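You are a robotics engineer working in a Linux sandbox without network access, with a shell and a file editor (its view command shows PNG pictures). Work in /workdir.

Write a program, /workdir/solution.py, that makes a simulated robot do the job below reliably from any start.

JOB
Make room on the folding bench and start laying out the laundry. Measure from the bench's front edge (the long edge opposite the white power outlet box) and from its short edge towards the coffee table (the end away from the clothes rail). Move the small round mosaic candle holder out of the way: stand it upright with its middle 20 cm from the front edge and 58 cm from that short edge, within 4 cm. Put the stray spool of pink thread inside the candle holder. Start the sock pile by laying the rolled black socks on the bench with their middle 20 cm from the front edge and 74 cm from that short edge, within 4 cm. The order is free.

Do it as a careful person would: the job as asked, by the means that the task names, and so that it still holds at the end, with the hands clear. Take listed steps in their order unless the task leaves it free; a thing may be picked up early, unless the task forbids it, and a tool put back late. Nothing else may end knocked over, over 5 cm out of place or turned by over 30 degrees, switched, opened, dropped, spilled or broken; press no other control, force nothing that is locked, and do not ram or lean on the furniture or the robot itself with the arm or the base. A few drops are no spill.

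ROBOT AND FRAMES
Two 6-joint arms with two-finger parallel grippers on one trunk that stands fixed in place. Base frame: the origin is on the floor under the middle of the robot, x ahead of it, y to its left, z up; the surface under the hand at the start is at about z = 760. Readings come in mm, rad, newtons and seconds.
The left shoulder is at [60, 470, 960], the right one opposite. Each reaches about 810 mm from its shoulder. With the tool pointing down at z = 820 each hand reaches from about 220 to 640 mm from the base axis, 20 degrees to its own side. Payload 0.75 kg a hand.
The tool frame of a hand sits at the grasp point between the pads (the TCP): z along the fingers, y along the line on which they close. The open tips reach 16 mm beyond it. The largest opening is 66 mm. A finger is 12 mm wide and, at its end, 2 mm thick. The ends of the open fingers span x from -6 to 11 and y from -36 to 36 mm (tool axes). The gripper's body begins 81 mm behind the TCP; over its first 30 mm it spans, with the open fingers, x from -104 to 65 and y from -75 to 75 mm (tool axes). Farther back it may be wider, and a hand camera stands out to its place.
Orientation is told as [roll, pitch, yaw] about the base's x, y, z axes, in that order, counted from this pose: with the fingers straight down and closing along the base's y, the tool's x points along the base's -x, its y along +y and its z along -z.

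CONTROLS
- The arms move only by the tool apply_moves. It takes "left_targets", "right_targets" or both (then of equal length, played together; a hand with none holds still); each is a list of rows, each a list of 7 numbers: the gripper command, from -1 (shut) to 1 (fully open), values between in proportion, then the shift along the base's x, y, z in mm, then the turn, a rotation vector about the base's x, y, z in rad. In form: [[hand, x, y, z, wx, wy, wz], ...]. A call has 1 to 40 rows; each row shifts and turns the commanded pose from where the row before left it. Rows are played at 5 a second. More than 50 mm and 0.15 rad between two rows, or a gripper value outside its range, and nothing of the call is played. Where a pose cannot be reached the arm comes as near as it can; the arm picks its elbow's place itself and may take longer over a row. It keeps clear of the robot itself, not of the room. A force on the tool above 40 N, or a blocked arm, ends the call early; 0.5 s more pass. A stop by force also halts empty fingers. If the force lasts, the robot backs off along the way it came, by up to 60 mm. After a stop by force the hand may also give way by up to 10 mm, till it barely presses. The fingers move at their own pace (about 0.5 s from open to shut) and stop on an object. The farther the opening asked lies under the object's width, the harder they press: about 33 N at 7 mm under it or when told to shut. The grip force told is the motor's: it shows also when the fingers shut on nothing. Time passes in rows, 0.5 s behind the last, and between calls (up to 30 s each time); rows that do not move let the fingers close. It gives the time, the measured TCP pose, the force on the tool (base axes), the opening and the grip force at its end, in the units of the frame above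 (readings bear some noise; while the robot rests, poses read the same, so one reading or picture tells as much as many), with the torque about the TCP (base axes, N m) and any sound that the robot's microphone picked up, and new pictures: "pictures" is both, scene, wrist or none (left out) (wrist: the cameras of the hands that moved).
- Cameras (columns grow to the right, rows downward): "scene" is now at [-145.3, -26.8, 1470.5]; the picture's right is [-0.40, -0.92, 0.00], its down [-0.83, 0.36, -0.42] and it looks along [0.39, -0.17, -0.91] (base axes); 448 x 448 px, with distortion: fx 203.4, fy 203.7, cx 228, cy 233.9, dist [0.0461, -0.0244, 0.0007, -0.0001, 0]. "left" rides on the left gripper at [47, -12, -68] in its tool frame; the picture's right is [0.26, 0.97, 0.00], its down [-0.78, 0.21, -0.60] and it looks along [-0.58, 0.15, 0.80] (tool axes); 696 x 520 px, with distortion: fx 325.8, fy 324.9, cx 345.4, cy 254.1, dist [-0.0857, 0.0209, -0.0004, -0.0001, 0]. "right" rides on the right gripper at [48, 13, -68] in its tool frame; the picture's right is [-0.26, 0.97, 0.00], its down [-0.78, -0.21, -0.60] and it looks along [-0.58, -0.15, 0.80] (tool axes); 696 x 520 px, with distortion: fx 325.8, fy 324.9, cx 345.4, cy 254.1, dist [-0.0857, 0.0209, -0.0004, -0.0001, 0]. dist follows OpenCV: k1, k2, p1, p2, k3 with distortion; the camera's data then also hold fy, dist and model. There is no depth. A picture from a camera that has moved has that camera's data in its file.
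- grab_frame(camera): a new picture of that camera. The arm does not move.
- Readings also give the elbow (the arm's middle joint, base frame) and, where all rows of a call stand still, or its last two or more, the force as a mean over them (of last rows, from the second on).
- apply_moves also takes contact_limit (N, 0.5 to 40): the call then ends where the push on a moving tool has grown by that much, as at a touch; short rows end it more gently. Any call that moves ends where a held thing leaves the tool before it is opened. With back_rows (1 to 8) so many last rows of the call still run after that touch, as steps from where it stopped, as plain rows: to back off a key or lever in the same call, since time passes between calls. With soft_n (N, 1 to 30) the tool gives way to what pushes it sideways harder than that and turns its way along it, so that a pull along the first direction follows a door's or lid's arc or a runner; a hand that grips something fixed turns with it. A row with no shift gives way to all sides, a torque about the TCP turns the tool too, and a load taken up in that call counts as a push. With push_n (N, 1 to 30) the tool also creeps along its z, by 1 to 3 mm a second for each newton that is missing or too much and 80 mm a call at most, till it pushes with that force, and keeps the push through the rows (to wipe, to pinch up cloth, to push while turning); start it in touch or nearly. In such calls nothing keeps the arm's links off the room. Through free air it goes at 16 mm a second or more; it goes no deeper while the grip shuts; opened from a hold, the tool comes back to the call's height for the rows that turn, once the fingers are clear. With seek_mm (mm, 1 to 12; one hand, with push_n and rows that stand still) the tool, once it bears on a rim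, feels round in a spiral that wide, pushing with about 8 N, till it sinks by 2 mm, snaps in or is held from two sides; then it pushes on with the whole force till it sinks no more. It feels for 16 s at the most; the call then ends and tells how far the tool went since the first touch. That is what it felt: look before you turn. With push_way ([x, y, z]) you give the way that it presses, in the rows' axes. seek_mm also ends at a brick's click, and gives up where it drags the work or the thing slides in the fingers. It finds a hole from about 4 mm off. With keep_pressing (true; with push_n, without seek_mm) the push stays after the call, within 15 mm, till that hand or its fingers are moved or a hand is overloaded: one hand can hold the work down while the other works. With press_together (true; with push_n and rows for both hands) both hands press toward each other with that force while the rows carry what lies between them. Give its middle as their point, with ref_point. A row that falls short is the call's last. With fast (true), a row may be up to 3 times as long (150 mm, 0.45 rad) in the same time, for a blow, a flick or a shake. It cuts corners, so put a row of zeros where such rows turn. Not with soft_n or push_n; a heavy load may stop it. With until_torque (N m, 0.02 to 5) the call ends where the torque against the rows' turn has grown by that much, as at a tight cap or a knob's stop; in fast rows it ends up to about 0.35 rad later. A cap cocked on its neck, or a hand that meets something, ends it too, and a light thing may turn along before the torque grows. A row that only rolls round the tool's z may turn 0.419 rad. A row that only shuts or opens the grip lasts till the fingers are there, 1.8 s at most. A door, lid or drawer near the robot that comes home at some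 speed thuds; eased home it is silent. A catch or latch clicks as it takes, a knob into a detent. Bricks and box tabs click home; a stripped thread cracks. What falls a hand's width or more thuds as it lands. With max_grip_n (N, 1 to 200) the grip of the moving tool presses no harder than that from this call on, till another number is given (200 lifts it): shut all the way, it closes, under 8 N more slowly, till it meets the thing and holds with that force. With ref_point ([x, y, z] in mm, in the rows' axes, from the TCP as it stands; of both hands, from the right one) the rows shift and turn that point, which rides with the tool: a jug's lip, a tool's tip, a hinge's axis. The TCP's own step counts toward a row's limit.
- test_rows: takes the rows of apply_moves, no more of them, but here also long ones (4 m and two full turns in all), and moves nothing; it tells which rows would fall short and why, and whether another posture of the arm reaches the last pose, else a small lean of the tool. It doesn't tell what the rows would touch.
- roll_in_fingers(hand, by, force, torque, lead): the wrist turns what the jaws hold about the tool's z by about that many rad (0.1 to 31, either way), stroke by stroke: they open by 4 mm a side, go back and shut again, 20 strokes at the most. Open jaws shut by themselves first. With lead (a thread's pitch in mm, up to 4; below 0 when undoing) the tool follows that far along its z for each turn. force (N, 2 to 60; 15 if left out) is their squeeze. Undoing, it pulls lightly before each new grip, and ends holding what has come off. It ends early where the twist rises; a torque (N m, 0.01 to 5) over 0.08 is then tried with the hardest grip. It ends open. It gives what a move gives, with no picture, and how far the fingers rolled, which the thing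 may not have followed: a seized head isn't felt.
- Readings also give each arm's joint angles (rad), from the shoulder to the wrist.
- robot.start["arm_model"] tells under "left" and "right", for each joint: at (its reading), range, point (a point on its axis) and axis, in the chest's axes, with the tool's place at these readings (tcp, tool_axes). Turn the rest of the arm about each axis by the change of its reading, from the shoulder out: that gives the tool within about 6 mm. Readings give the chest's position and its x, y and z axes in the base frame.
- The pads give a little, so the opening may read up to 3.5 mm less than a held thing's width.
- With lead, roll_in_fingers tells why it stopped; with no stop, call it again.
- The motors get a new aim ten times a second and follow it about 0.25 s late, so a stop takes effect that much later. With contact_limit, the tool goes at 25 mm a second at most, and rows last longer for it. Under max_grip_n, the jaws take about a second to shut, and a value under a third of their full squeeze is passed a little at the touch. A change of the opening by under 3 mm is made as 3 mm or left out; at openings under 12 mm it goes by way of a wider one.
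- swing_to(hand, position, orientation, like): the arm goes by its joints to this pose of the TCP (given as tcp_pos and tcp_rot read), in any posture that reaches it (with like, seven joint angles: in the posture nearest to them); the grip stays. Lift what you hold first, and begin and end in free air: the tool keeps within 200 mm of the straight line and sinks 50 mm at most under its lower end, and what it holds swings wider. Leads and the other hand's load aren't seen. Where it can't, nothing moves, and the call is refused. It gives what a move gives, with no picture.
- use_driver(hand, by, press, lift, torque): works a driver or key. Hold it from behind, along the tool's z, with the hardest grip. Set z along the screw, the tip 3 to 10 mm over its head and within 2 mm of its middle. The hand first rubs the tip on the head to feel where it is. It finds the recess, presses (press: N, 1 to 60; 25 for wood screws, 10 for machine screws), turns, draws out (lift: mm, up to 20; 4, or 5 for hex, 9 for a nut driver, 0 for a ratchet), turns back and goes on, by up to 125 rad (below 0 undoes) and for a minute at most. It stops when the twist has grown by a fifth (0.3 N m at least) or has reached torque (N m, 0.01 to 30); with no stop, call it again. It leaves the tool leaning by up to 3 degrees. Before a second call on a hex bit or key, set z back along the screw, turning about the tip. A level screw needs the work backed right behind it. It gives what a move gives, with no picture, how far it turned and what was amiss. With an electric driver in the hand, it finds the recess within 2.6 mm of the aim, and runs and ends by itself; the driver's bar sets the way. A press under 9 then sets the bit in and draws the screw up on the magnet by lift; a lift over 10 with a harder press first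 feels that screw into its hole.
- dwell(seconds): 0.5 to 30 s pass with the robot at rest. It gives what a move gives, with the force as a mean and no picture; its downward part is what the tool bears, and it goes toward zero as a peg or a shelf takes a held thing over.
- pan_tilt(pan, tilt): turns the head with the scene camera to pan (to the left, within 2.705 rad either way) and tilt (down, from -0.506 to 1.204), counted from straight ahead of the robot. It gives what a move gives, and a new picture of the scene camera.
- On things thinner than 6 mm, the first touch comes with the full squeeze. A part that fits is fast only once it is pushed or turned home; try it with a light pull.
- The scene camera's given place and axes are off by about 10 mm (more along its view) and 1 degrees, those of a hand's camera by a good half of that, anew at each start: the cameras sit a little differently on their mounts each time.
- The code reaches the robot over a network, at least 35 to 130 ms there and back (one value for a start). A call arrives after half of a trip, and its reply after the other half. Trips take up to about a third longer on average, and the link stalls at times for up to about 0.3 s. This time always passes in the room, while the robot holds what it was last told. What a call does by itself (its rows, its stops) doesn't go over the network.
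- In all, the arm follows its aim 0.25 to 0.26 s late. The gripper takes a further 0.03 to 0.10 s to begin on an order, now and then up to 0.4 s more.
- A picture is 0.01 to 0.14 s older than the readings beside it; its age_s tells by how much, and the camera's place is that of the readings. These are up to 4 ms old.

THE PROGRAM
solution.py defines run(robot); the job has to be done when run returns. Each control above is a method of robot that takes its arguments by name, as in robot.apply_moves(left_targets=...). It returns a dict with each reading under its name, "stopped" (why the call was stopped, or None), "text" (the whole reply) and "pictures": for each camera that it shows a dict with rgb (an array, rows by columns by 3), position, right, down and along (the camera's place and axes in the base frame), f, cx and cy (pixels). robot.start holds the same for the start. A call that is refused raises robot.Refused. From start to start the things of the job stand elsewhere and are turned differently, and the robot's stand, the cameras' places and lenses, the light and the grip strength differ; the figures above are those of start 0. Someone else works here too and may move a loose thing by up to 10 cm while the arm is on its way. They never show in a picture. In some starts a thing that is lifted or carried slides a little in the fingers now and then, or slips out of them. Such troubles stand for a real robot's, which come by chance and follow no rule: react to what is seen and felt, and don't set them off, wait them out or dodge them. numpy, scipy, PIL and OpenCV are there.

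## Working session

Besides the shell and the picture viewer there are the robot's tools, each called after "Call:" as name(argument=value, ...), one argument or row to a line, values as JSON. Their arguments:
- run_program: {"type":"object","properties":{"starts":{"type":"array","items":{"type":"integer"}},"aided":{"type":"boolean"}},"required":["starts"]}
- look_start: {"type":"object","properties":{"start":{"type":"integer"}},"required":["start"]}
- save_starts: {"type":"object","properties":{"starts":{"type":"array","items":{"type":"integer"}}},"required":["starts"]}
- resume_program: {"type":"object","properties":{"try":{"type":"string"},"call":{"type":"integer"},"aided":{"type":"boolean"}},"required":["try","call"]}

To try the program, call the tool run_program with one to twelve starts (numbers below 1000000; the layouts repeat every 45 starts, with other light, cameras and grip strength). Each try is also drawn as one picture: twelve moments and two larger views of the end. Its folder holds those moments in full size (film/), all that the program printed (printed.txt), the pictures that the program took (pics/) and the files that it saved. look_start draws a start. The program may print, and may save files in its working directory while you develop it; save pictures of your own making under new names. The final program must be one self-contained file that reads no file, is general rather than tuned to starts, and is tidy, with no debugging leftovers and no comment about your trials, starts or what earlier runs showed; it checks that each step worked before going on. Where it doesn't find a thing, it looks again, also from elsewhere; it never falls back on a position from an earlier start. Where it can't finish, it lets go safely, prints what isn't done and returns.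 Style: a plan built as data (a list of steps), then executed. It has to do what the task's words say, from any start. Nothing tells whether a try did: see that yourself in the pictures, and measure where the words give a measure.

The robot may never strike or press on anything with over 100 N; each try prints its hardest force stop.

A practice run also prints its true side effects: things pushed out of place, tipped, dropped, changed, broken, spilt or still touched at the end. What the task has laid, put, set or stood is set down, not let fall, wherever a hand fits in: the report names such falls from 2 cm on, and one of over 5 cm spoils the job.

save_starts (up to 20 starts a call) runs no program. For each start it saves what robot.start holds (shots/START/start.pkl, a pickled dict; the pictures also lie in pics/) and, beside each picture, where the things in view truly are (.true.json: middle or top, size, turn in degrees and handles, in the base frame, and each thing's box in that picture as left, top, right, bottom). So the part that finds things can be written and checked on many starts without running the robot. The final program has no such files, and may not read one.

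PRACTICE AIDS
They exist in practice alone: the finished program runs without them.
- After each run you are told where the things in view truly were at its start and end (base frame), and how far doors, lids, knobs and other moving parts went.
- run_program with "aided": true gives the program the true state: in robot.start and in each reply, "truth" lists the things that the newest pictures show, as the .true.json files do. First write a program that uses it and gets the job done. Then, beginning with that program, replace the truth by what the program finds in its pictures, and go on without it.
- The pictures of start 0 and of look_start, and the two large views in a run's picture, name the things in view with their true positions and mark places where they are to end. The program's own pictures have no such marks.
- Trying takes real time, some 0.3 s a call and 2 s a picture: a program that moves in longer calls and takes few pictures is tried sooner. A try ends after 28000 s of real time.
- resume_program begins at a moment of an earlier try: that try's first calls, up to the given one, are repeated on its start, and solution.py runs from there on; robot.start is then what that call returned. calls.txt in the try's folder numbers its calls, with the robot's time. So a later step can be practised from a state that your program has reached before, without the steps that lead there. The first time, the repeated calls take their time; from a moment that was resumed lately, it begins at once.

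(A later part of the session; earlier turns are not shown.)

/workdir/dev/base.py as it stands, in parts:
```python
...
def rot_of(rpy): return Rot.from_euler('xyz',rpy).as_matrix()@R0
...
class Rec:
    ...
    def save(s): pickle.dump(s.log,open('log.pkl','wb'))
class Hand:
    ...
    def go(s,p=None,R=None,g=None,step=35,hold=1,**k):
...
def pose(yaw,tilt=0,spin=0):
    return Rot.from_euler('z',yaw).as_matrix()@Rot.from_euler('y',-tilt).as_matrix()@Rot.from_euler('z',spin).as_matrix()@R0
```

```bash
cd /workdir && ls runs/004_start3 runs/004_start3/* && grep cmd runs/004_start3/printed.txt; cat > dev/mont.py <<'E'
import sys,cv2,numpy as np
def mont(ims,cols,w=None,out=None):
    if w: ims=[cv2.resize(i,(w,int(i.shape[0]*w/i.shape[1])),interpolation=cv2.INTER_AREA if w<i.shape[1] else cv2.INTER_CUBIC) for i in ims]
    H=max(i.shape[0] for i in ims);W=max(i.shape[1] for i in ims)
    ims=[np.pad(i,((0,H-i.shape[0]),(0,W-i.shape[1]),(0,0))) for i in ims]
    while len(ims)%cols: ims.append(ims[0]*0)
    m=np.vstack([np.hstack(ims[i:i+cols]) for i in range(0,len(ims),cols)])
    if out: cv2.imwrite(out,m)
    return m
if __name__=='__main__':
    ims=[]
    for f in sys.argv[4:]:
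        i=cv2.imread(f); i=(255*(i/255.)**0.75).astype(np.uint8); cv2.putText(i,f.split('/')[-1],(5,20),0,0.6,(0,255,0),1); ims.append(i)
    mont(ims,int(sys.argv[2]),int(sys.argv[3]),sys.argv[1])
E
python3 dev/mont.py view/a.png 3 600 $(ls runs/004_start3/pics/*right.png | tail -12)
```

```text
runs/004_start3/calls.txt
runs/004_start3/film.png
runs/004_start3/log.pkl
runs/004_start3/printed.txt
runs/004_start3/solution.py

runs/004_start3:
calls.txt
film
film.png
log.pkl
pics
printed.txt
solution.py

runs/004_start3/film:
00_0s.png
01_5s.png
02_6s.png
03_8s.png
04_9s.png
05_11s.png
06_22s.png
07_28s.png
08_29s.png
09_35s.png
10_40s.png
11_40s.png

runs/004_start3/pics:
000_left.json
000_left.png
000_right.json
000_right.png
000_scene.json
000_scene.png
004_scene.json
004_scene.png
005_scene.json
005_scene.png
006_scene.json
006_scene.png
007_scene.json
007_scene.png
008_right.json
008_right.png
009_right.json
009_right.png
010_right.json
010_right.png
010_scene.json
010_scene.png
012_right.json
012_right.png
013_right.json
013_right.png
014_right.json
014_right.png
014_scene.json
014_scene.png
016_right.json
016_right.png
017_right.json
017_right.png
019_right.json
019_right.png
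019_scene.json
019_scene.png
021_right.json
021_right.png
022_right.json
022_right.png
022_scene.json
022_scene.png
024_right.json
024_right.png
left cmd [ 330.  400. 1060.] err [ 3.8 -0.9  6.5] rerr [-0.011  0.007  0.003] F [11.3, -4.0, 2.5] w 65.9 0.1 t 3.4 None
right cmd [ 380. -560. 1100.] err [-1.6  0.9  0. ] rerr [ 0.003 -0.002  0.   ] F [-12.4, 4.6, -9.0] w 65.9 0.1 t 5.2 None
right cmd [ 418. -168. 1008.] err [-1.  -2.9 -2.4] rerr [ 0.     0.003 -0.003] F [-14.8, -13.4, -7.2] w 65.9 0.1 t 14.2 None
right cmd [ 418. -168.  928.] err [ 1.  -0.7  3.3] rerr [ 0.007 -0.006 -0.001] F [3.3, 0.9, 6.1] w 65.9 0.1 t 15.5 None
right cmd [ 418. -168.  873.] err [ 0.9 -0.6  3.4] rerr [ 0.007 -0.006 -0.001] F [2.8, 0.7, 6.1] w 65.9 0.1 t 16.7 None
right cmd [ 418. -168. 1000.] err [ -1.   -0.7 -20.2] rerr [-0.026  0.033  0.002] F [-0.1, -0.3, -8.4] w 65.9 0.0 t 18.3 None
right cmd [ 517. -152.  983.] err [-1.9  1.3 -2.1] rerr [0.001 0.006 0.008] F [-25.6, -18.2, -8.7] w 65.9 0.1 t 19.7 None
right cmd [ 517. -152.  903.] err [ -2.6  -0.2 -19.9] rerr [-0.015  0.029  0.005] F [23.5, 15.9, 1.3] w 65.9 0.0 t 21.1 None
right cmd [ 517. -152.  848.] err [-1.5 -0.1  0.5] rerr [ 0.005 -0.002  0.005] F [4.6, 3.1, 5.5] w 65.9 0.0 t 22.3 None
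right cmd [ 517. -152. 1000.] err [-1.2  1.2 -3.2] rerr [-0.     0.004  0.008] F [-12.7, -9.1, -2.9] w 65.9 0.0 t 24.1 None
right cmd [ 234. -201.  986.] err [ 3.   0.5 -6.1] rerr [-0.013  0.015  0.   ] F [9.8, 12.5, 1.4] w 65.9 0.1 t 26.8 None
right cmd [ 234. -201.  906.] err [ 1.5 -0.8  4.6] rerr [ 0.013 -0.005  0.   ] F [2.0, 0.3, 7.5] w 65.9 0.1 t 28.2 None
right cmd [ 234. -201.  851.] err [2.4 0.1 4.3] rerr [ 0.014 -0.004 -0.002] F [1.1, 0.9, 6.3] w 65.9 0.0 t 29.4 None
right cmd [ 234. -201. 1000.] err [  0.2  -0.6 -10.4] rerr [-0.021  0.019  0.   ] F [1.7, 0.6, -9.1] w 65.9 0.0 t 31.2 None
right cmd [ 364.5 -213.1  964. ] err [-0.5  1.   3. ] rerr [ 0.005 -0.006  0.006] F [0.8, 1.9, 6.8] w 65.9 0.1 t 33.2 None
right cmd [ 356.9 -219.6  844. ] err [0.1 2.3 3.9] rerr [ 0.009 -0.005  0.005] F [1.3, 3.2, 7.1] w 65.9 0.1 t 34.8 None
right cmd [ 364.5 -213.1  964. ] err [ -3.5  -1.3 -11.4] rerr [-0.007  0.019  0.005] F [-3.0, -1.5, -7.8] w 65.9 0.2 t 36.4 None
right cmd [ 440.9 -148.7  894. ] err [-0.7 -2.5 -2. ] rerr [ 0.006  0.004 -0.003] F [-20.4, -18.4, -1.9] w 65.9 0.1 t 38.4 None
right cmd [ 440.9 -148.7  994. ] err [  1.4   0.1 -20. ] rerr [-0.022  0.03  -0.001] F [20.6, 17.4, 3.4] w 65.9 0.0 t 39.8 None
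```

View /workdir/view/a.png

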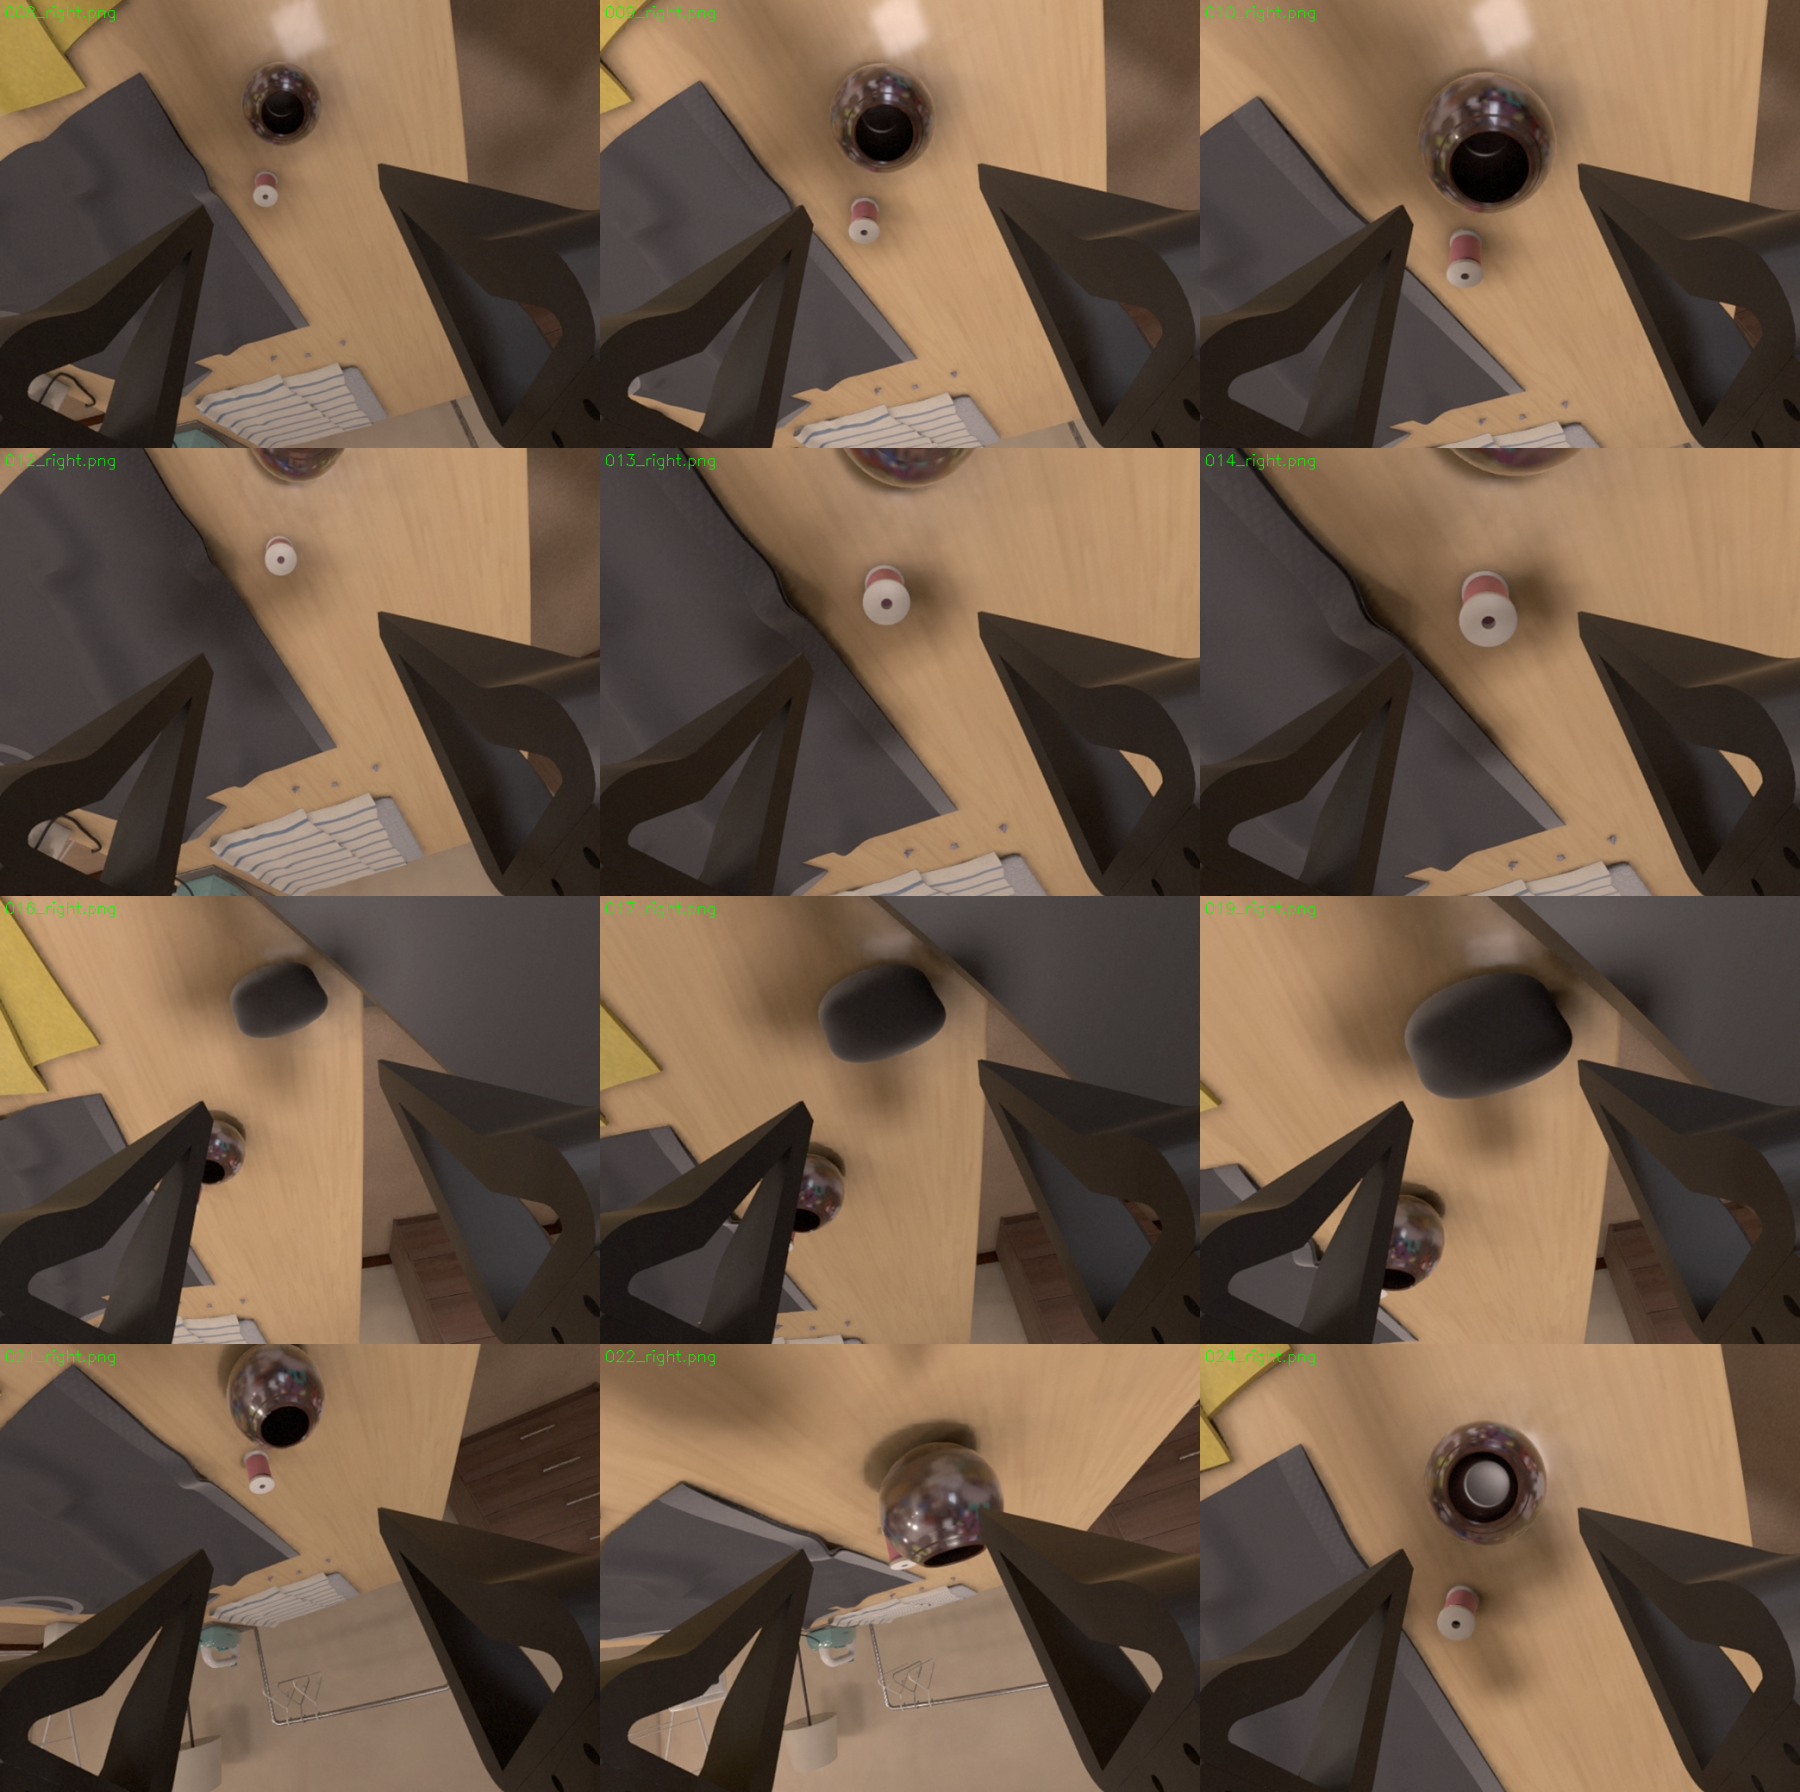

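View /workdir/runs/004_start3/film.png

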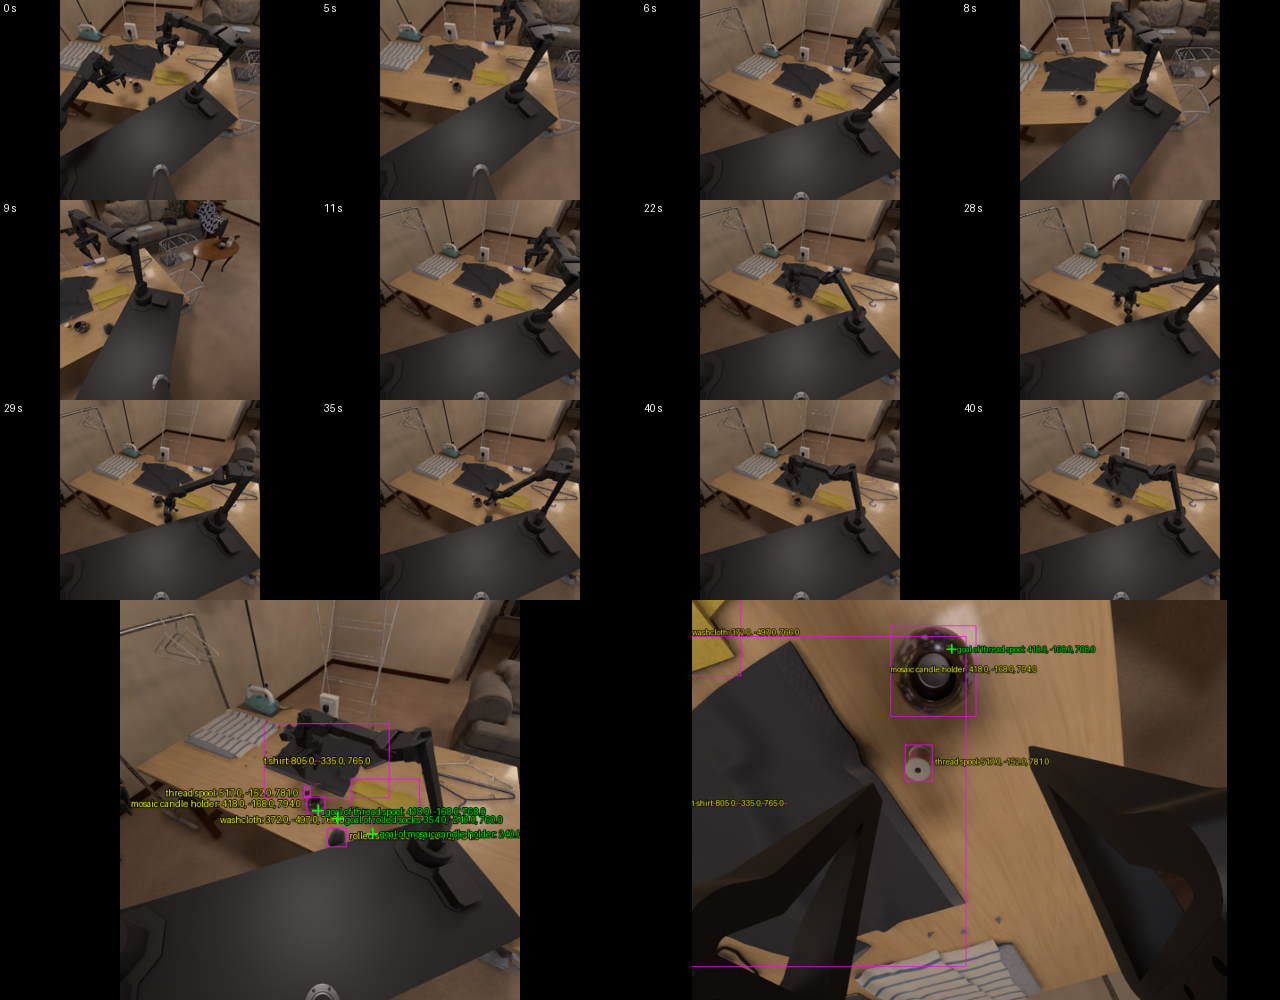

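```bash
cd /workdir && cat > dev/geo.py <<'E'
import numpy as np,cv2,pickle,sys
sys.path.insert(0,'/workdir/dev')
from base import *
from mont import mont
np.set_printoptions(precision=2,suppress=True,linewidth=180)
def K(p): return np.array([[p['f'],0,p['cx']],[0,p['fy'],p['cy']],[0,0,1.]])
def Rc(p): return np.array([p['right'],p['down'],p['along']]).T
def proj(p,X):
    Y=(np.atleast_2d(X)-p['position'])@Rc(p)
    return cv2.projectPoints(Y.astype(float),np.zeros(3),np.zeros(3),K(p),np.array(p['dist'],float))[0][:,0]
def rays(p,uv):
    n=cv2.undistortPoints(np.array(uv,float).reshape(-1,1,2),K(p),np.array(p['dist'],float))[:,0]
    d=np.c_[n,np.ones(len(n))]@Rc(p).T
    return d/np.linalg.norm(d,axis=1,keepdims=True)
def onz(p,uv,z):
    d=rays(p,uv);return p['position']+d*((z-p['position'][2])/d[:,2:])
def gam(i,g=0.6): return (255*(i/255.)**g).astype(np.uint8)
def load(run): return pickle.load(open(run+'/log.pkl','rb'))
E
cat > dev/t1.py <<'E'
from geo import *
L=load('runs/004_start3')
P=[(i,o) for i,(n,k,o) in enumerate(L) if 'right' in o.get('pictures',{})]
ims=[]
a=np.linspace(0,6.28,40)
for i,o in P:
    p=o['pictures']['right']; R=rot_of(o['right_tcp_rot'])
    print(i,o['right_tcp_pos'],R.T@(p['position']-o['right_tcp_pos']),proj(p,[[418,-168,828],[517,-152,803]]).ravel())
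for j,c in [(3,(335,165)),(10,(320,85)),(11,(395,190)),(12,(332,160))]:
    p=P[j][1]['pictures']['right'];im=gam(p['rgb'][...,::-1],0.5)
    x,y=c;y=max(y,100)
    ims.append(cv2.resize(im[y-100:y+100,x-100:x+100],None,fx=3,fy=3,interpolation=cv2.INTER_CUBIC))
mont(ims,2,out='view/a.png')
S=[o['pictures']['scene'] for n,k,o in L if n=='pan_tilt']
for s in S: print(s['position'],s['along'])
mont([gam(s['rgb'][...,::-1],0.8) for s in S[1:3]],2,896,'view/b.png')
E
python3 dev/t1.py
```

```text
0 [352.4, -418.8, 1046.1] [ 48.69  12.38 -67.31] [648.83 103.7  623.11 189.55]
7 [417.0, -170.9, 1005.6] [ 48.35  13.3  -67.38] [346.81 107.61 317.12 209.61]
8 [419.0, -168.7, 931.3] [ 48.08  13.43 -67.41] [345.07 131.94 308.17 252.46]
9 [418.9, -168.6, 876.4] [ 48.24  13.55 -67.21] [345.4  175.51 300.46 306.09]
11 [515.1, -150.7, 980.9] [ 48.55  13.25 -67.45] [379.25 -86.28 341.51 107.13]
12 [514.4, -152.2, 883.1] [ 48.21  13.21 -67.14] [ 418.95 -188.99  343.69  160.31]
13 [515.5, -152.1, 848.5] [ 48.08  13.67 -67.35] [ 491.07 -488.67  341.35  183.71]
15 [237.0, -200.5, 979.9] [ 47.87  13.45 -67.44] [239.25 294.83 212.54 333.52]
16 [235.5, -201.8, 910.6] [ 47.63  13.46 -67.43] [216.56 351.75 191.65 380.84]
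17 [236.4, -200.9, 855.3] [ 47.8   13.46 -67.62] [192.32 421.76 170.76 436.13]
19 [364.0, -212.1, 967.0] [ 47.93  13.58 -67.84] [332.84  76.4  297.24 147.43]
20 [357.0, -217.3, 847.9] [ 48.27  13.23 -68.19] [364.34 246.48 310.21 254.15]
22 [440.2, -151.2, 892.0] [ 47.94  13.22 -67.17] [341.44 139.16 297.69 309.45]
[-125.8  -25.1 1488.3] [ 0.59 -0.18 -0.78]
[-152.7  -55.7 1480.1] [ 0.38 -0.39 -0.84]
[-186.3  -75.  1480.1] [ 0.14 -0.52 -0.84]
[-125.8  -25.  1488.3] [ 0.59 -0.18 -0.78]
```

View /workdir/view/a.png

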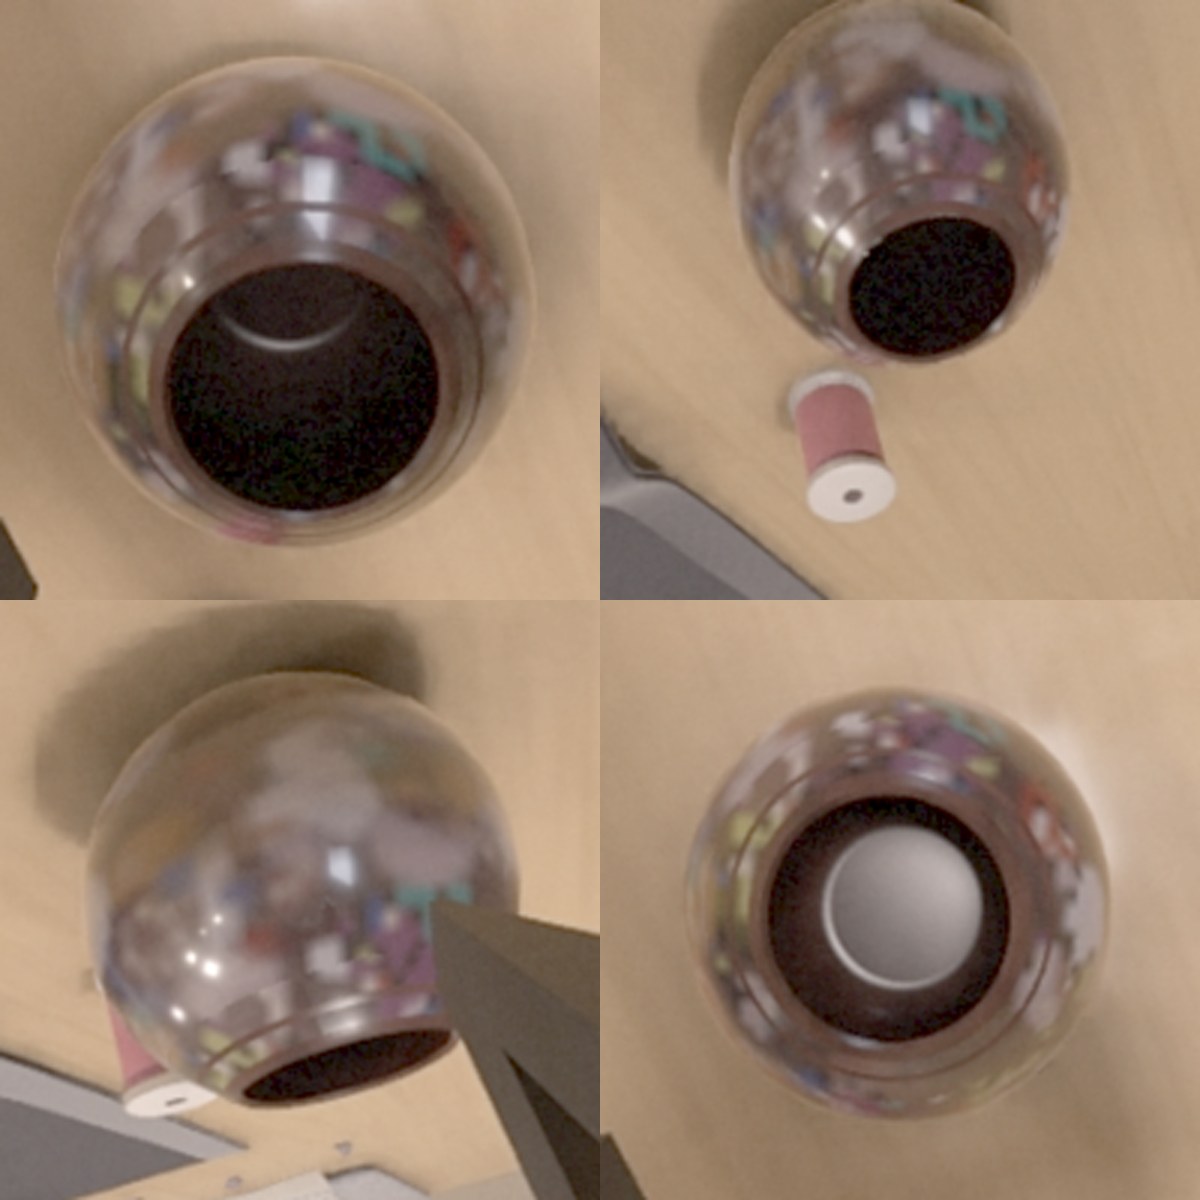

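View /workdir/view/b.png

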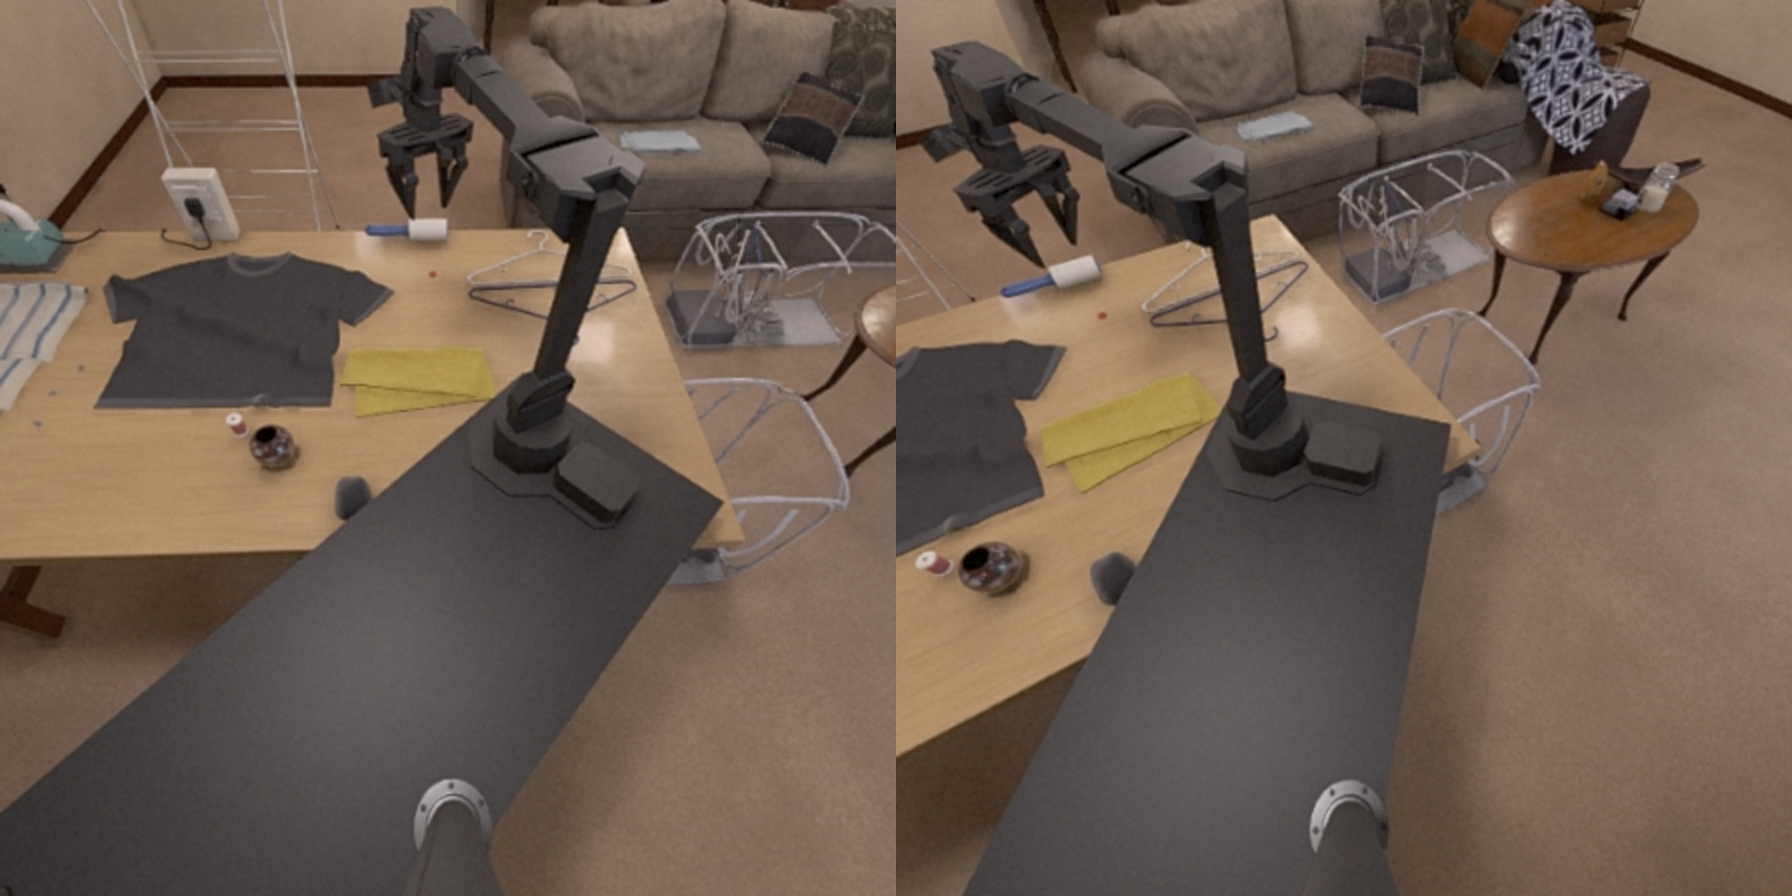

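```bash
cd /workdir && cat dev/base.py > solution.py; cat >> solution.py <<'E'
def run(robot):
    r=Rec(robot)
    try:
        L=Hand(r,'left');H=Hand(r,'right')
        L.go([330,300,1060],pose(-0.5))
        H.go([380,-120,960],pose(0))
        for g in (1,0.5,0,-0.5,-1):
            H.go(g=g,hold=3,pictures='wrist')
        H.go(g=0,hold=3)
        # left camera looks at right fingers
        L.go([350,20,965],pose(-1.35,0.9),pictures='both')
        H.go([380,-120,960],pose(1.57),pictures='none')
        r.grab_frame(camera='left')
        L.go([330,300,1060],pose(-0.5))
        L.go([330,400,1060],pose(0))
        rng=np.random.default_rng(0)
        for c in ([300,-290,900],[480,-180,900]):
            yaw=np.arctan2(c[1]+470,c[0]-60)
            H.go(np.add(c,[0,0,60]),pose(yaw))
            H.go(c)
            H.go(hold=5);r.dwell(seconds=3)
            d=np.array([np.cos(yaw),np.sin(yaw),0]);t=np.array([-d[1],d[0],0]);z=np.array([0,0,1.])
            for v in (d,t,z):
                for s in (2,2,2,2,2,-2,-2,-2,-2,-2):
                    H.go(H.p+v*s)
            H.go(np.add(c,[0,0,60]));H.go(hold=5);H.go(hold=10);r.dwell(seconds=3);H.go(hold=1)
            for i in range(10):
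                H.go(c+rng.uniform(-20,20,3))
    finally: r.save()
E
```

```text
(no output)
```

Call:
run_program(
  starts=[0],
  aided=true,
)

```text
start 0: the program ran to its end; ended at 146 s after 111 calls; force stops 0; side effects: none; picture: runs/005_start0/film.png
truly, at the start (base frame, mm): mosaic candle holder middle [562.0, 15.0, 794.0], turned -37.0 degrees; front of the bench top [318.0, -177.0, 760.0], turned -135.0 degrees; thread spool middle [486.0, -204.0, 781.0], turned -32.0 degrees; rolled socks middle [304.0, -130.0, 781.0]; washcloth middle [443.0, -426.0, 766.0], its own corners [[452.0, -259.0, 763.0], [277.0, -497.0, 763.0], [311.0, -464.0, 769.0], [544.0, -292.0, 763.0]], 59% lying open
truly, at the end (base frame, mm): mosaic candle holder middle [562.0, 15.0, 794.0], turned -37.0 degrees; front of the bench top [318.0, -177.0, 760.0], turned -135.0 degrees; thread spool middle [486.0, -204.0, 781.0], turned -32.0 degrees; rolled socks middle [304.0, -130.0, 781.0]; washcloth middle [443.0, -426.0, 766.0], its own corners [[452.0, -259.0, 763.0], [277.0, -497.0, 763.0], [311.0, -464.0, 769.0], [544.0, -292.0, 763.0]], 59% lying open; t-shirt middle [875.0, -264.0, 765.0], its own corners (two of the hem, then the upper outer ends) [[852.0, 92.0, 762.0], [512.0, -241.0, 762.0], [714.0, -585.0, 761.0], [1214.0, -115.0, 773.0]], the middle of its top edge [1049.0, -430.0, 762.0], 98% lying open
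 -5.5  -2.3 -20.7] rerr [-0.017  0.042  0.001] F [-3.0, -2.2, -8.0] w 32.9 0.1 t 120.2 None
right cmd [ 480. -180.  908.] err [ -5.3  -2.2 -18.3] rerr [-0.016  0.04   0.001] F [3.8, 3.2, -5.2] w 32.9 0.0 t 121.2 None
right cmd [ 480. -180.  906.] err [ -4.8  -2.  -15.8] rerr [-0.015  0.037  0.002] F [5.7, 5.5, -3.3] w 32.9 0.1 t 122.2 None
right cmd [ 480. -180.  904.] err [ -3.4  -1.1 -13.7] rerr [-0.01   0.029  0.002] F [14.6, 11.1, 0.6] w 32.9 0.1 t 123.2 None
right cmd [ 480. -180.  902.] err [ -2.9  -0.8 -11.7] rerr [-0.007  0.027  0.002] F [13.1, 10.0, 0.0] w 32.9 0.1 t 124.2 None
right cmd [ 480. -180.  900.] err [ -2.6  -0.7 -11.2] rerr [-0.005  0.023  0.001] F [16.0, 11.1, 1.1] w 32.9 0.0 t 125.2 None
right cmd [ 480. -180.  960.] err [ -3.4  -1.5 -24.9] rerr [-0.017  0.043  0.002] F [-1.9, -2.0, -8.5] w 32.9 0.2 t 126.5 None
right cmd [ 480. -180.  960.] err [ -3.3  -1.4 -23.6] rerr [-0.015  0.042  0.002] F [2.2, 1.5, -7.0] w 32.9 0.0 t 128.3 None
right cmd [ 480. -180.  960.] err [ -2.8  -0.8 -22.3] rerr [-0.015  0.039  0.002] F [3.7, 3.6, -5.5] w 32.9 0.0 t 131.1 None
right cmd [ 480. -180.  960.] err [ -2.6  -1.  -20.6] rerr [-0.015  0.035  0.004] F [6.1, 3.5, -4.9] w 32.9 0.0 t 135.7 None
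right cmd [ 487.5 -184.4  885.4] err [-2.1  0.1  2.3] rerr [0.01  0.001 0.001] F [3.2, 3.2, 6.1] w 32.9 0.1 t 137.1 None
right cmd [ 488.9 -179.   892.4] err [-3.  -3.4 -2.3] rerr [0.005 0.009 0.003] F [-18.6, -12.7, -2.6] w 32.9 0.0 t 138.1 None
right cmd [ 479.4 -164.4  917.4] err [ -4.1  -2.9 -12.4] rerr [-0.006  0.024  0.005] F [-12.4, -9.5, -4.6] w 32.9 0.1 t 139.1 None
right cmd [ 474.3 -177.1  892.9] err [ -2.7   0.8 -13.9] rerr [-0.009  0.028  0.001] F [16.5, 11.4, 0.2] w 32.9 0.1 t 140.1 None
right cmd [ 483.8 -186.5  895.7] err [ -5.1  -1.2 -16.3] rerr [-0.01   0.033  0.003] F [-7.7, -4.0, -6.7] w 32.9 0.1 t 141.2 None
right cmd [ 495.6 -190.9  904.9] err [-3.9 -0.5 -7.6] rerr [-0.     0.019  0.003] F [-15.4, -8.8, -3.5] w 32.9 0.0 t 142.2 None
right cmd [ 463.4 -166.7  911.5] err [ -2.4  -2.3 -18.6] rerr [-0.014  0.033 -0.   ] F [20.2, 14.8, -0.2] w 32.9 0.2 t 143.4 None
right cmd [ 469.6 -164.9  882.3] err [-2.   0.1  3.4] rerr [ 0.011 -0.001 -0.002] F [3.6, 3.0, 6.0] w 32.9 0.1 t 144.4 None
right cmd [ 473.4 -194.   898. ] err [ -2.   -1.2 -16.9] rerr [-0.008  0.029 -0.002] F [18.5, 11.3, -2.9] w 32.9 0.0 t 145.4 None
right cmd [ 491.9 -190.8  882.1] err [-3.9 -1.4 -2.2] rerr [ 0.005  0.009 -0.001] F [-18.7, -12.0, -1.7] w 32.9 0.0 t 146.4 None
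```

```bash
cd /workdir && cat >> dev/geo.py <<'E'
J=[0,1,3,4,5,6]
def fk(m,q):
    p=np.array(m['tcp']);R=np.array(m['tool_axes']).T
    for i,j in reversed(list(enumerate(J))):
        a=np.array(m['axis'][j]);T=Rot.from_rotvec(a/np.linalg.norm(a)*(q[i]-m['at'][j])).as_matrix();c=np.array(m['point'][j])
        p=c+T@(p-c);R=T@R
    return p+[0,0,960],R
from scipy.optimize import least_squares
def ik(m,p,R,q0):
    def f(q):
        a,b=fk(m,q);return np.r_[a-p,200*Rot.from_matrix(b@R.T).as_rotvec()]
    return least_squares(f,q0).x
E
cat > dev/t2.py <<'E'
from geo import *
L=load('runs/005_start0')
s=L[0][2];m=s['arm_model']['right']
p=np.array(s['right_tcp_pos']);R=rot_of(s['right_tcp_rot']);q=np.array(s['right_joint angles'])[J];qp=q;qmp=q
np.set_printoptions(precision=0,formatter={'float':lambda x:'%4.0f'%x})
for i,(n,k,o) in enumerate(L):
    if 'right_targets' not in k and n!='dwell':continue
    for r in k.get('right_targets',[]):
        p=p+r[1:4];R=Rot.from_rotvec(r[4:]).as_matrix()@R
    q=ik(m,p,R,q);qm=np.array(o['right_joint angles'])[J]
    if 15<i<66: print(i,'dcmd',1000*(q-qp),'dq',1000*(qm-qmp),'err',1000*(qm-q),o['right_tcp_pos']-p)
    qp=q;qmp=qm
ims=[gam(o['pictures'][c]['rgb'][...,::-1],0.5) for n,k,o in L[1:] for c in ('right','left') if c in o.get('pictures',{})]
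print(len(ims))
mont([ims[0],ims[2],ims[4],ims[-3],ims[-2],ims[-1]],3,None,'view/a.png')
E
python3 dev/t2.py
```

```text
16 dcmd [   0    0    0    0    0    0] dq [   0    0    2    0    0    0] err [  -4  -20    1   12    9  -11] [  -1    0    6]
17 dcmd [   0    0    0    0    0    0] dq [   0    1    1    0    0    0] err [  -4  -19    2   12    9  -11] [  -2   -0    5]
18 dcmd [   0    6   -7    0    1    0] dq [   0    7    0    0    0    0] err [  -4  -18    9   12    8  -11] [  -4   -2    3]
19 dcmd [   0    6   -7    0    1    0] dq [   0    4    0    0    0    0] err [  -4  -20   16   12    7  -11] [  -5   -3    2]
20 dcmd [   0    6   -7    0    1    0] dq [   0    7   -7    0    0    0] err [  -4  -19   16   12    5  -11] [  -5   -3    2]
21 dcmd [   0    6   -7    0    1    0] dq [  -2    7   -7    0    0   -2] err [  -6  -18   16   12    4  -13] [  -4   -3    1]
22 dcmd [   0    6   -7    0    1    0] dq [   0    5   -8    0    0    0] err [  -6  -19   16   12    3  -13] [  -4   -3    2]
23 dcmd [  -0   -6    7   -0   -1   -0] dq [   0    0    0    0    0    0] err [  -6  -13    8   12    4  -13] [  -2   -2    2]
24 dcmd [  -0   -6    7   -0   -1   -0] dq [   0    0    0    0    0    0] err [  -6   -7    1   12    5  -13] [  -1   -0    2]
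25 dcmd [  -0   -6    7   -0   -1   -0] dq [   0    0    7    0    0   -2] err [  -6   -1    1   12    7  -15] [  -1   -1    0]
26 dcmd [  -0   -6    7   -0   -1   -0] dq [   0    0    7    0   -2    0] err [  -6    5    1   12    6  -15] [  -2   -1   -2]
27 dcmd [  -0   -6    7   -0   -1   -0] dq [   0   -2    7    0    0    0] err [  -6    9    1   12    7  -15] [  -2   -1   -3]
28 dcmd [   7    0   -0    0    0    7] dq [   5    0    1    0    0    4] err [  -8    9    2   12    7  -18] [  -2   -2   -3]
29 dcmd [   7    0   -0    0    0    7] dq [   4   -1    0    0    0    3] err [ -11    8    2   12    7  -21] [  -1   -3   -3]
30 dcmd [   7    0   -0    0    0    7] dq [   7    0    2    0    0    7] err [ -10    8    4   12    7  -21] [  -2   -3   -3]
31 dcmd [   7    0   -0    0    0    7] dq [   8    0    0    0   -2    9] err [  -9    8    4   12    5  -19] [  -2   -3   -3]
32 dcmd [   7    0   -0    0    0    7] dq [   4   -2    0    0    0    5] err [ -12    6    4   12    5  -20] [  -2   -3   -3]
33 dcmd [  -7   -0    0   -0   -0   -7] dq [   0    0    0    0    0    0] err [  -5    6    4   12    5  -14] [  -3   -1   -3]
34 dcmd [  -7   -0    0   -0   -0   -7] dq [  -7    0    2    0    0   -7] err [  -5    6    6   12    5  -14] [  -3   -2   -3]
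35 dcmd [  -7   -0    0   -0   -0   -7] dq [  -5    0    0    0    0   -5] err [  -4    6    6   12    5  -12] [  -3   -2   -3]
36 dcmd [  -7   -0    0   -0   -0   -7] dq [  -7    0    0    0    0   -7] err [  -4    6    6   12    5  -13] [  -3   -1   -3]
37 dcmd [  -7   -0    0   -0   -0   -7] dq [  -7    0    0    0    0   -5] err [  -4    6    6   12    5  -11] [  -3   -1   -3]
38 dcmd [  -0   -4   -3    0    7   -0] dq [   0    0    0    0    0    0] err [  -4   10    9   12   -2  -11] [  -3   -1   -5]
39 dcmd [  -0   -4   -3    0    7   -0] dq [   0   -2   -2    0   11    0] err [  -4   12   10   12    2  -11] [  -4   -2   -6]
40 dcmd [  -0   -4   -3    0    7   -0] dq [   0   -5    0    0    5    0] err [  -4   10   14   12   -1  -11] [  -5   -3   -7]
41 dcmd [  -0   -4   -3    0    7   -0] dq [   0   -4   -2    0    5    0] err [  -4   10   15   12   -3  -11] [  -5   -3   -7]
42 dcmd [  -0   -4   -4    0    7   -0] dq [   0   -3   -3    0   11   -2] err [  -4   11   16   12    1  -13] [  -5   -4   -7]
43 dcmd [   0    4    4   -0   -7    0] dq [   0   -2    0    0    0    0] err [  -4    5   12   12    8  -13] [  -5   -3   -5]
44 dcmd [   0    4    3   -0   -7    0] dq [   0    0    0    0  -11    0] err [  -4    1    9   12    4  -13] [  -3   -2   -3]
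45 dcmd [   0    4    3   -0   -7    0] dq [   0    0    0    0   -3    0] err [  -4   -2    5   12    9  -13] [  -3   -1   -1]
46 dcmd [   0    4    3   -0   -7    0] dq [   0    0    0    0   -7    0] err [  -4   -6    2   12    9  -13] [  -2   -1    1]
47 dcmd [   0    4    3   -0   -7    0] dq [   0    0    2    0   -7    0] err [  -4  -10    1   12    9  -13] [  -1   -0    3]
48 dcmd [  -0  -94 -118    0  212   -0] dq [  -2  -75 -102    0  202    0] err [  -6    9   17   12   -1  -13] [  -4   -3   -7]
49 dcmd [   0    0    0    0    0    0] dq [   0    0   -1    0    2    0] err [  -6    9   16   12    1  -13] [  -4   -3   -7]
50 dcmd [   0    0    0    0    0    0] dq [   0   -2   -4   -2    0    0] err [  -6    7   12   10    1  -13] [  -4   -2   -6]
51 dcmd [   0    0    0    0    0    0] dq [   0   -1   -2    0    0    0] err [  -6    6   10   10    1  -13] [  -3   -2   -5]
52 dcmd [   0    0    0    0    0    0] dq [   0    0    0    0    0    0] err [  -6    6   10   10    1  -13] [  -3   -2   -5]
53 dcmd [ -36  129  151   -0 -279  -36] dq [ -35   97  145    2 -271  -37] err [  -6  -26    4   12    9  -14] [  -2   -0    7]
54 dcmd [ 110  -87  -36    0  123  109] dq [ 105  -56  -21   -2  114  105] err [ -10    5   19   10   -0  -19] [  -5   -6   -7]
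55 dcmd [ -58   76  -31   -0  -45  -58] dq [ -46   46  -26    2  -42  -45] err [   2  -24   25   12    2   -6] [  -8   -3    1]
56 dcmd [ -17   79  -13   -0  -66  -17] dq [ -19   82  -14    0  -66  -19] err [  -0  -21   24   12    2   -8] [  -7   -3    1]
57 dcmd [ -77 -116   28   -0   88  -77] dq [ -77  -86   11    0   82  -77] err [  -0    9    6   12   -4   -8] [  -3    0   -4]
58 dcmd [ 143    7   21    0  -28  143] dq [ 142   -5   17   -2  -23  141] err [  -1   -4    3   10    2  -10] [  -2    0    0]
59 dcmd [ -57   21   58   -0  -79  -57] dq [ -54    4   61    2  -78  -56] err [   2  -21    5   12    3   -9] [  -2    1    5]
60 dcmd [  42  -49  -42    0   91   42] dq [  36  -23  -29   -2   87   39] err [  -4    5   19   10   -1  -12] [  -6   -4   -6]
61 dcmd [ -71    1  -55   -0   54  -71] dq [ -66    2  -56    2   56  -65] err [   1    6   18   12    0   -5] [  -7   -2   -7]
62 dcmd [   4   81  -44    0  -38    4] dq [   2   54  -44    0  -30    0] err [  -1  -21   18   12    8  -10] [  -6   -3    2]
63 dcmd [ -22  557 -1023    0  466   18] dq [ -21  571 -1026   -2  457   19] err [  -0   -7   15   10   -1   -8] [  -4    0   -1]
64 dcmd [   0   38  137   -0 -175    0] dq [   2   38  122    0 -171    0] err [   2   -8    0   10    3   -8] [  -1    2    4]
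65 dcmd [   0    0    0    0    0    0] dq [  -2    0    0    0    0    0] err [  -0   -8    0   10    3   -8] [  -2    2    3]
7
```

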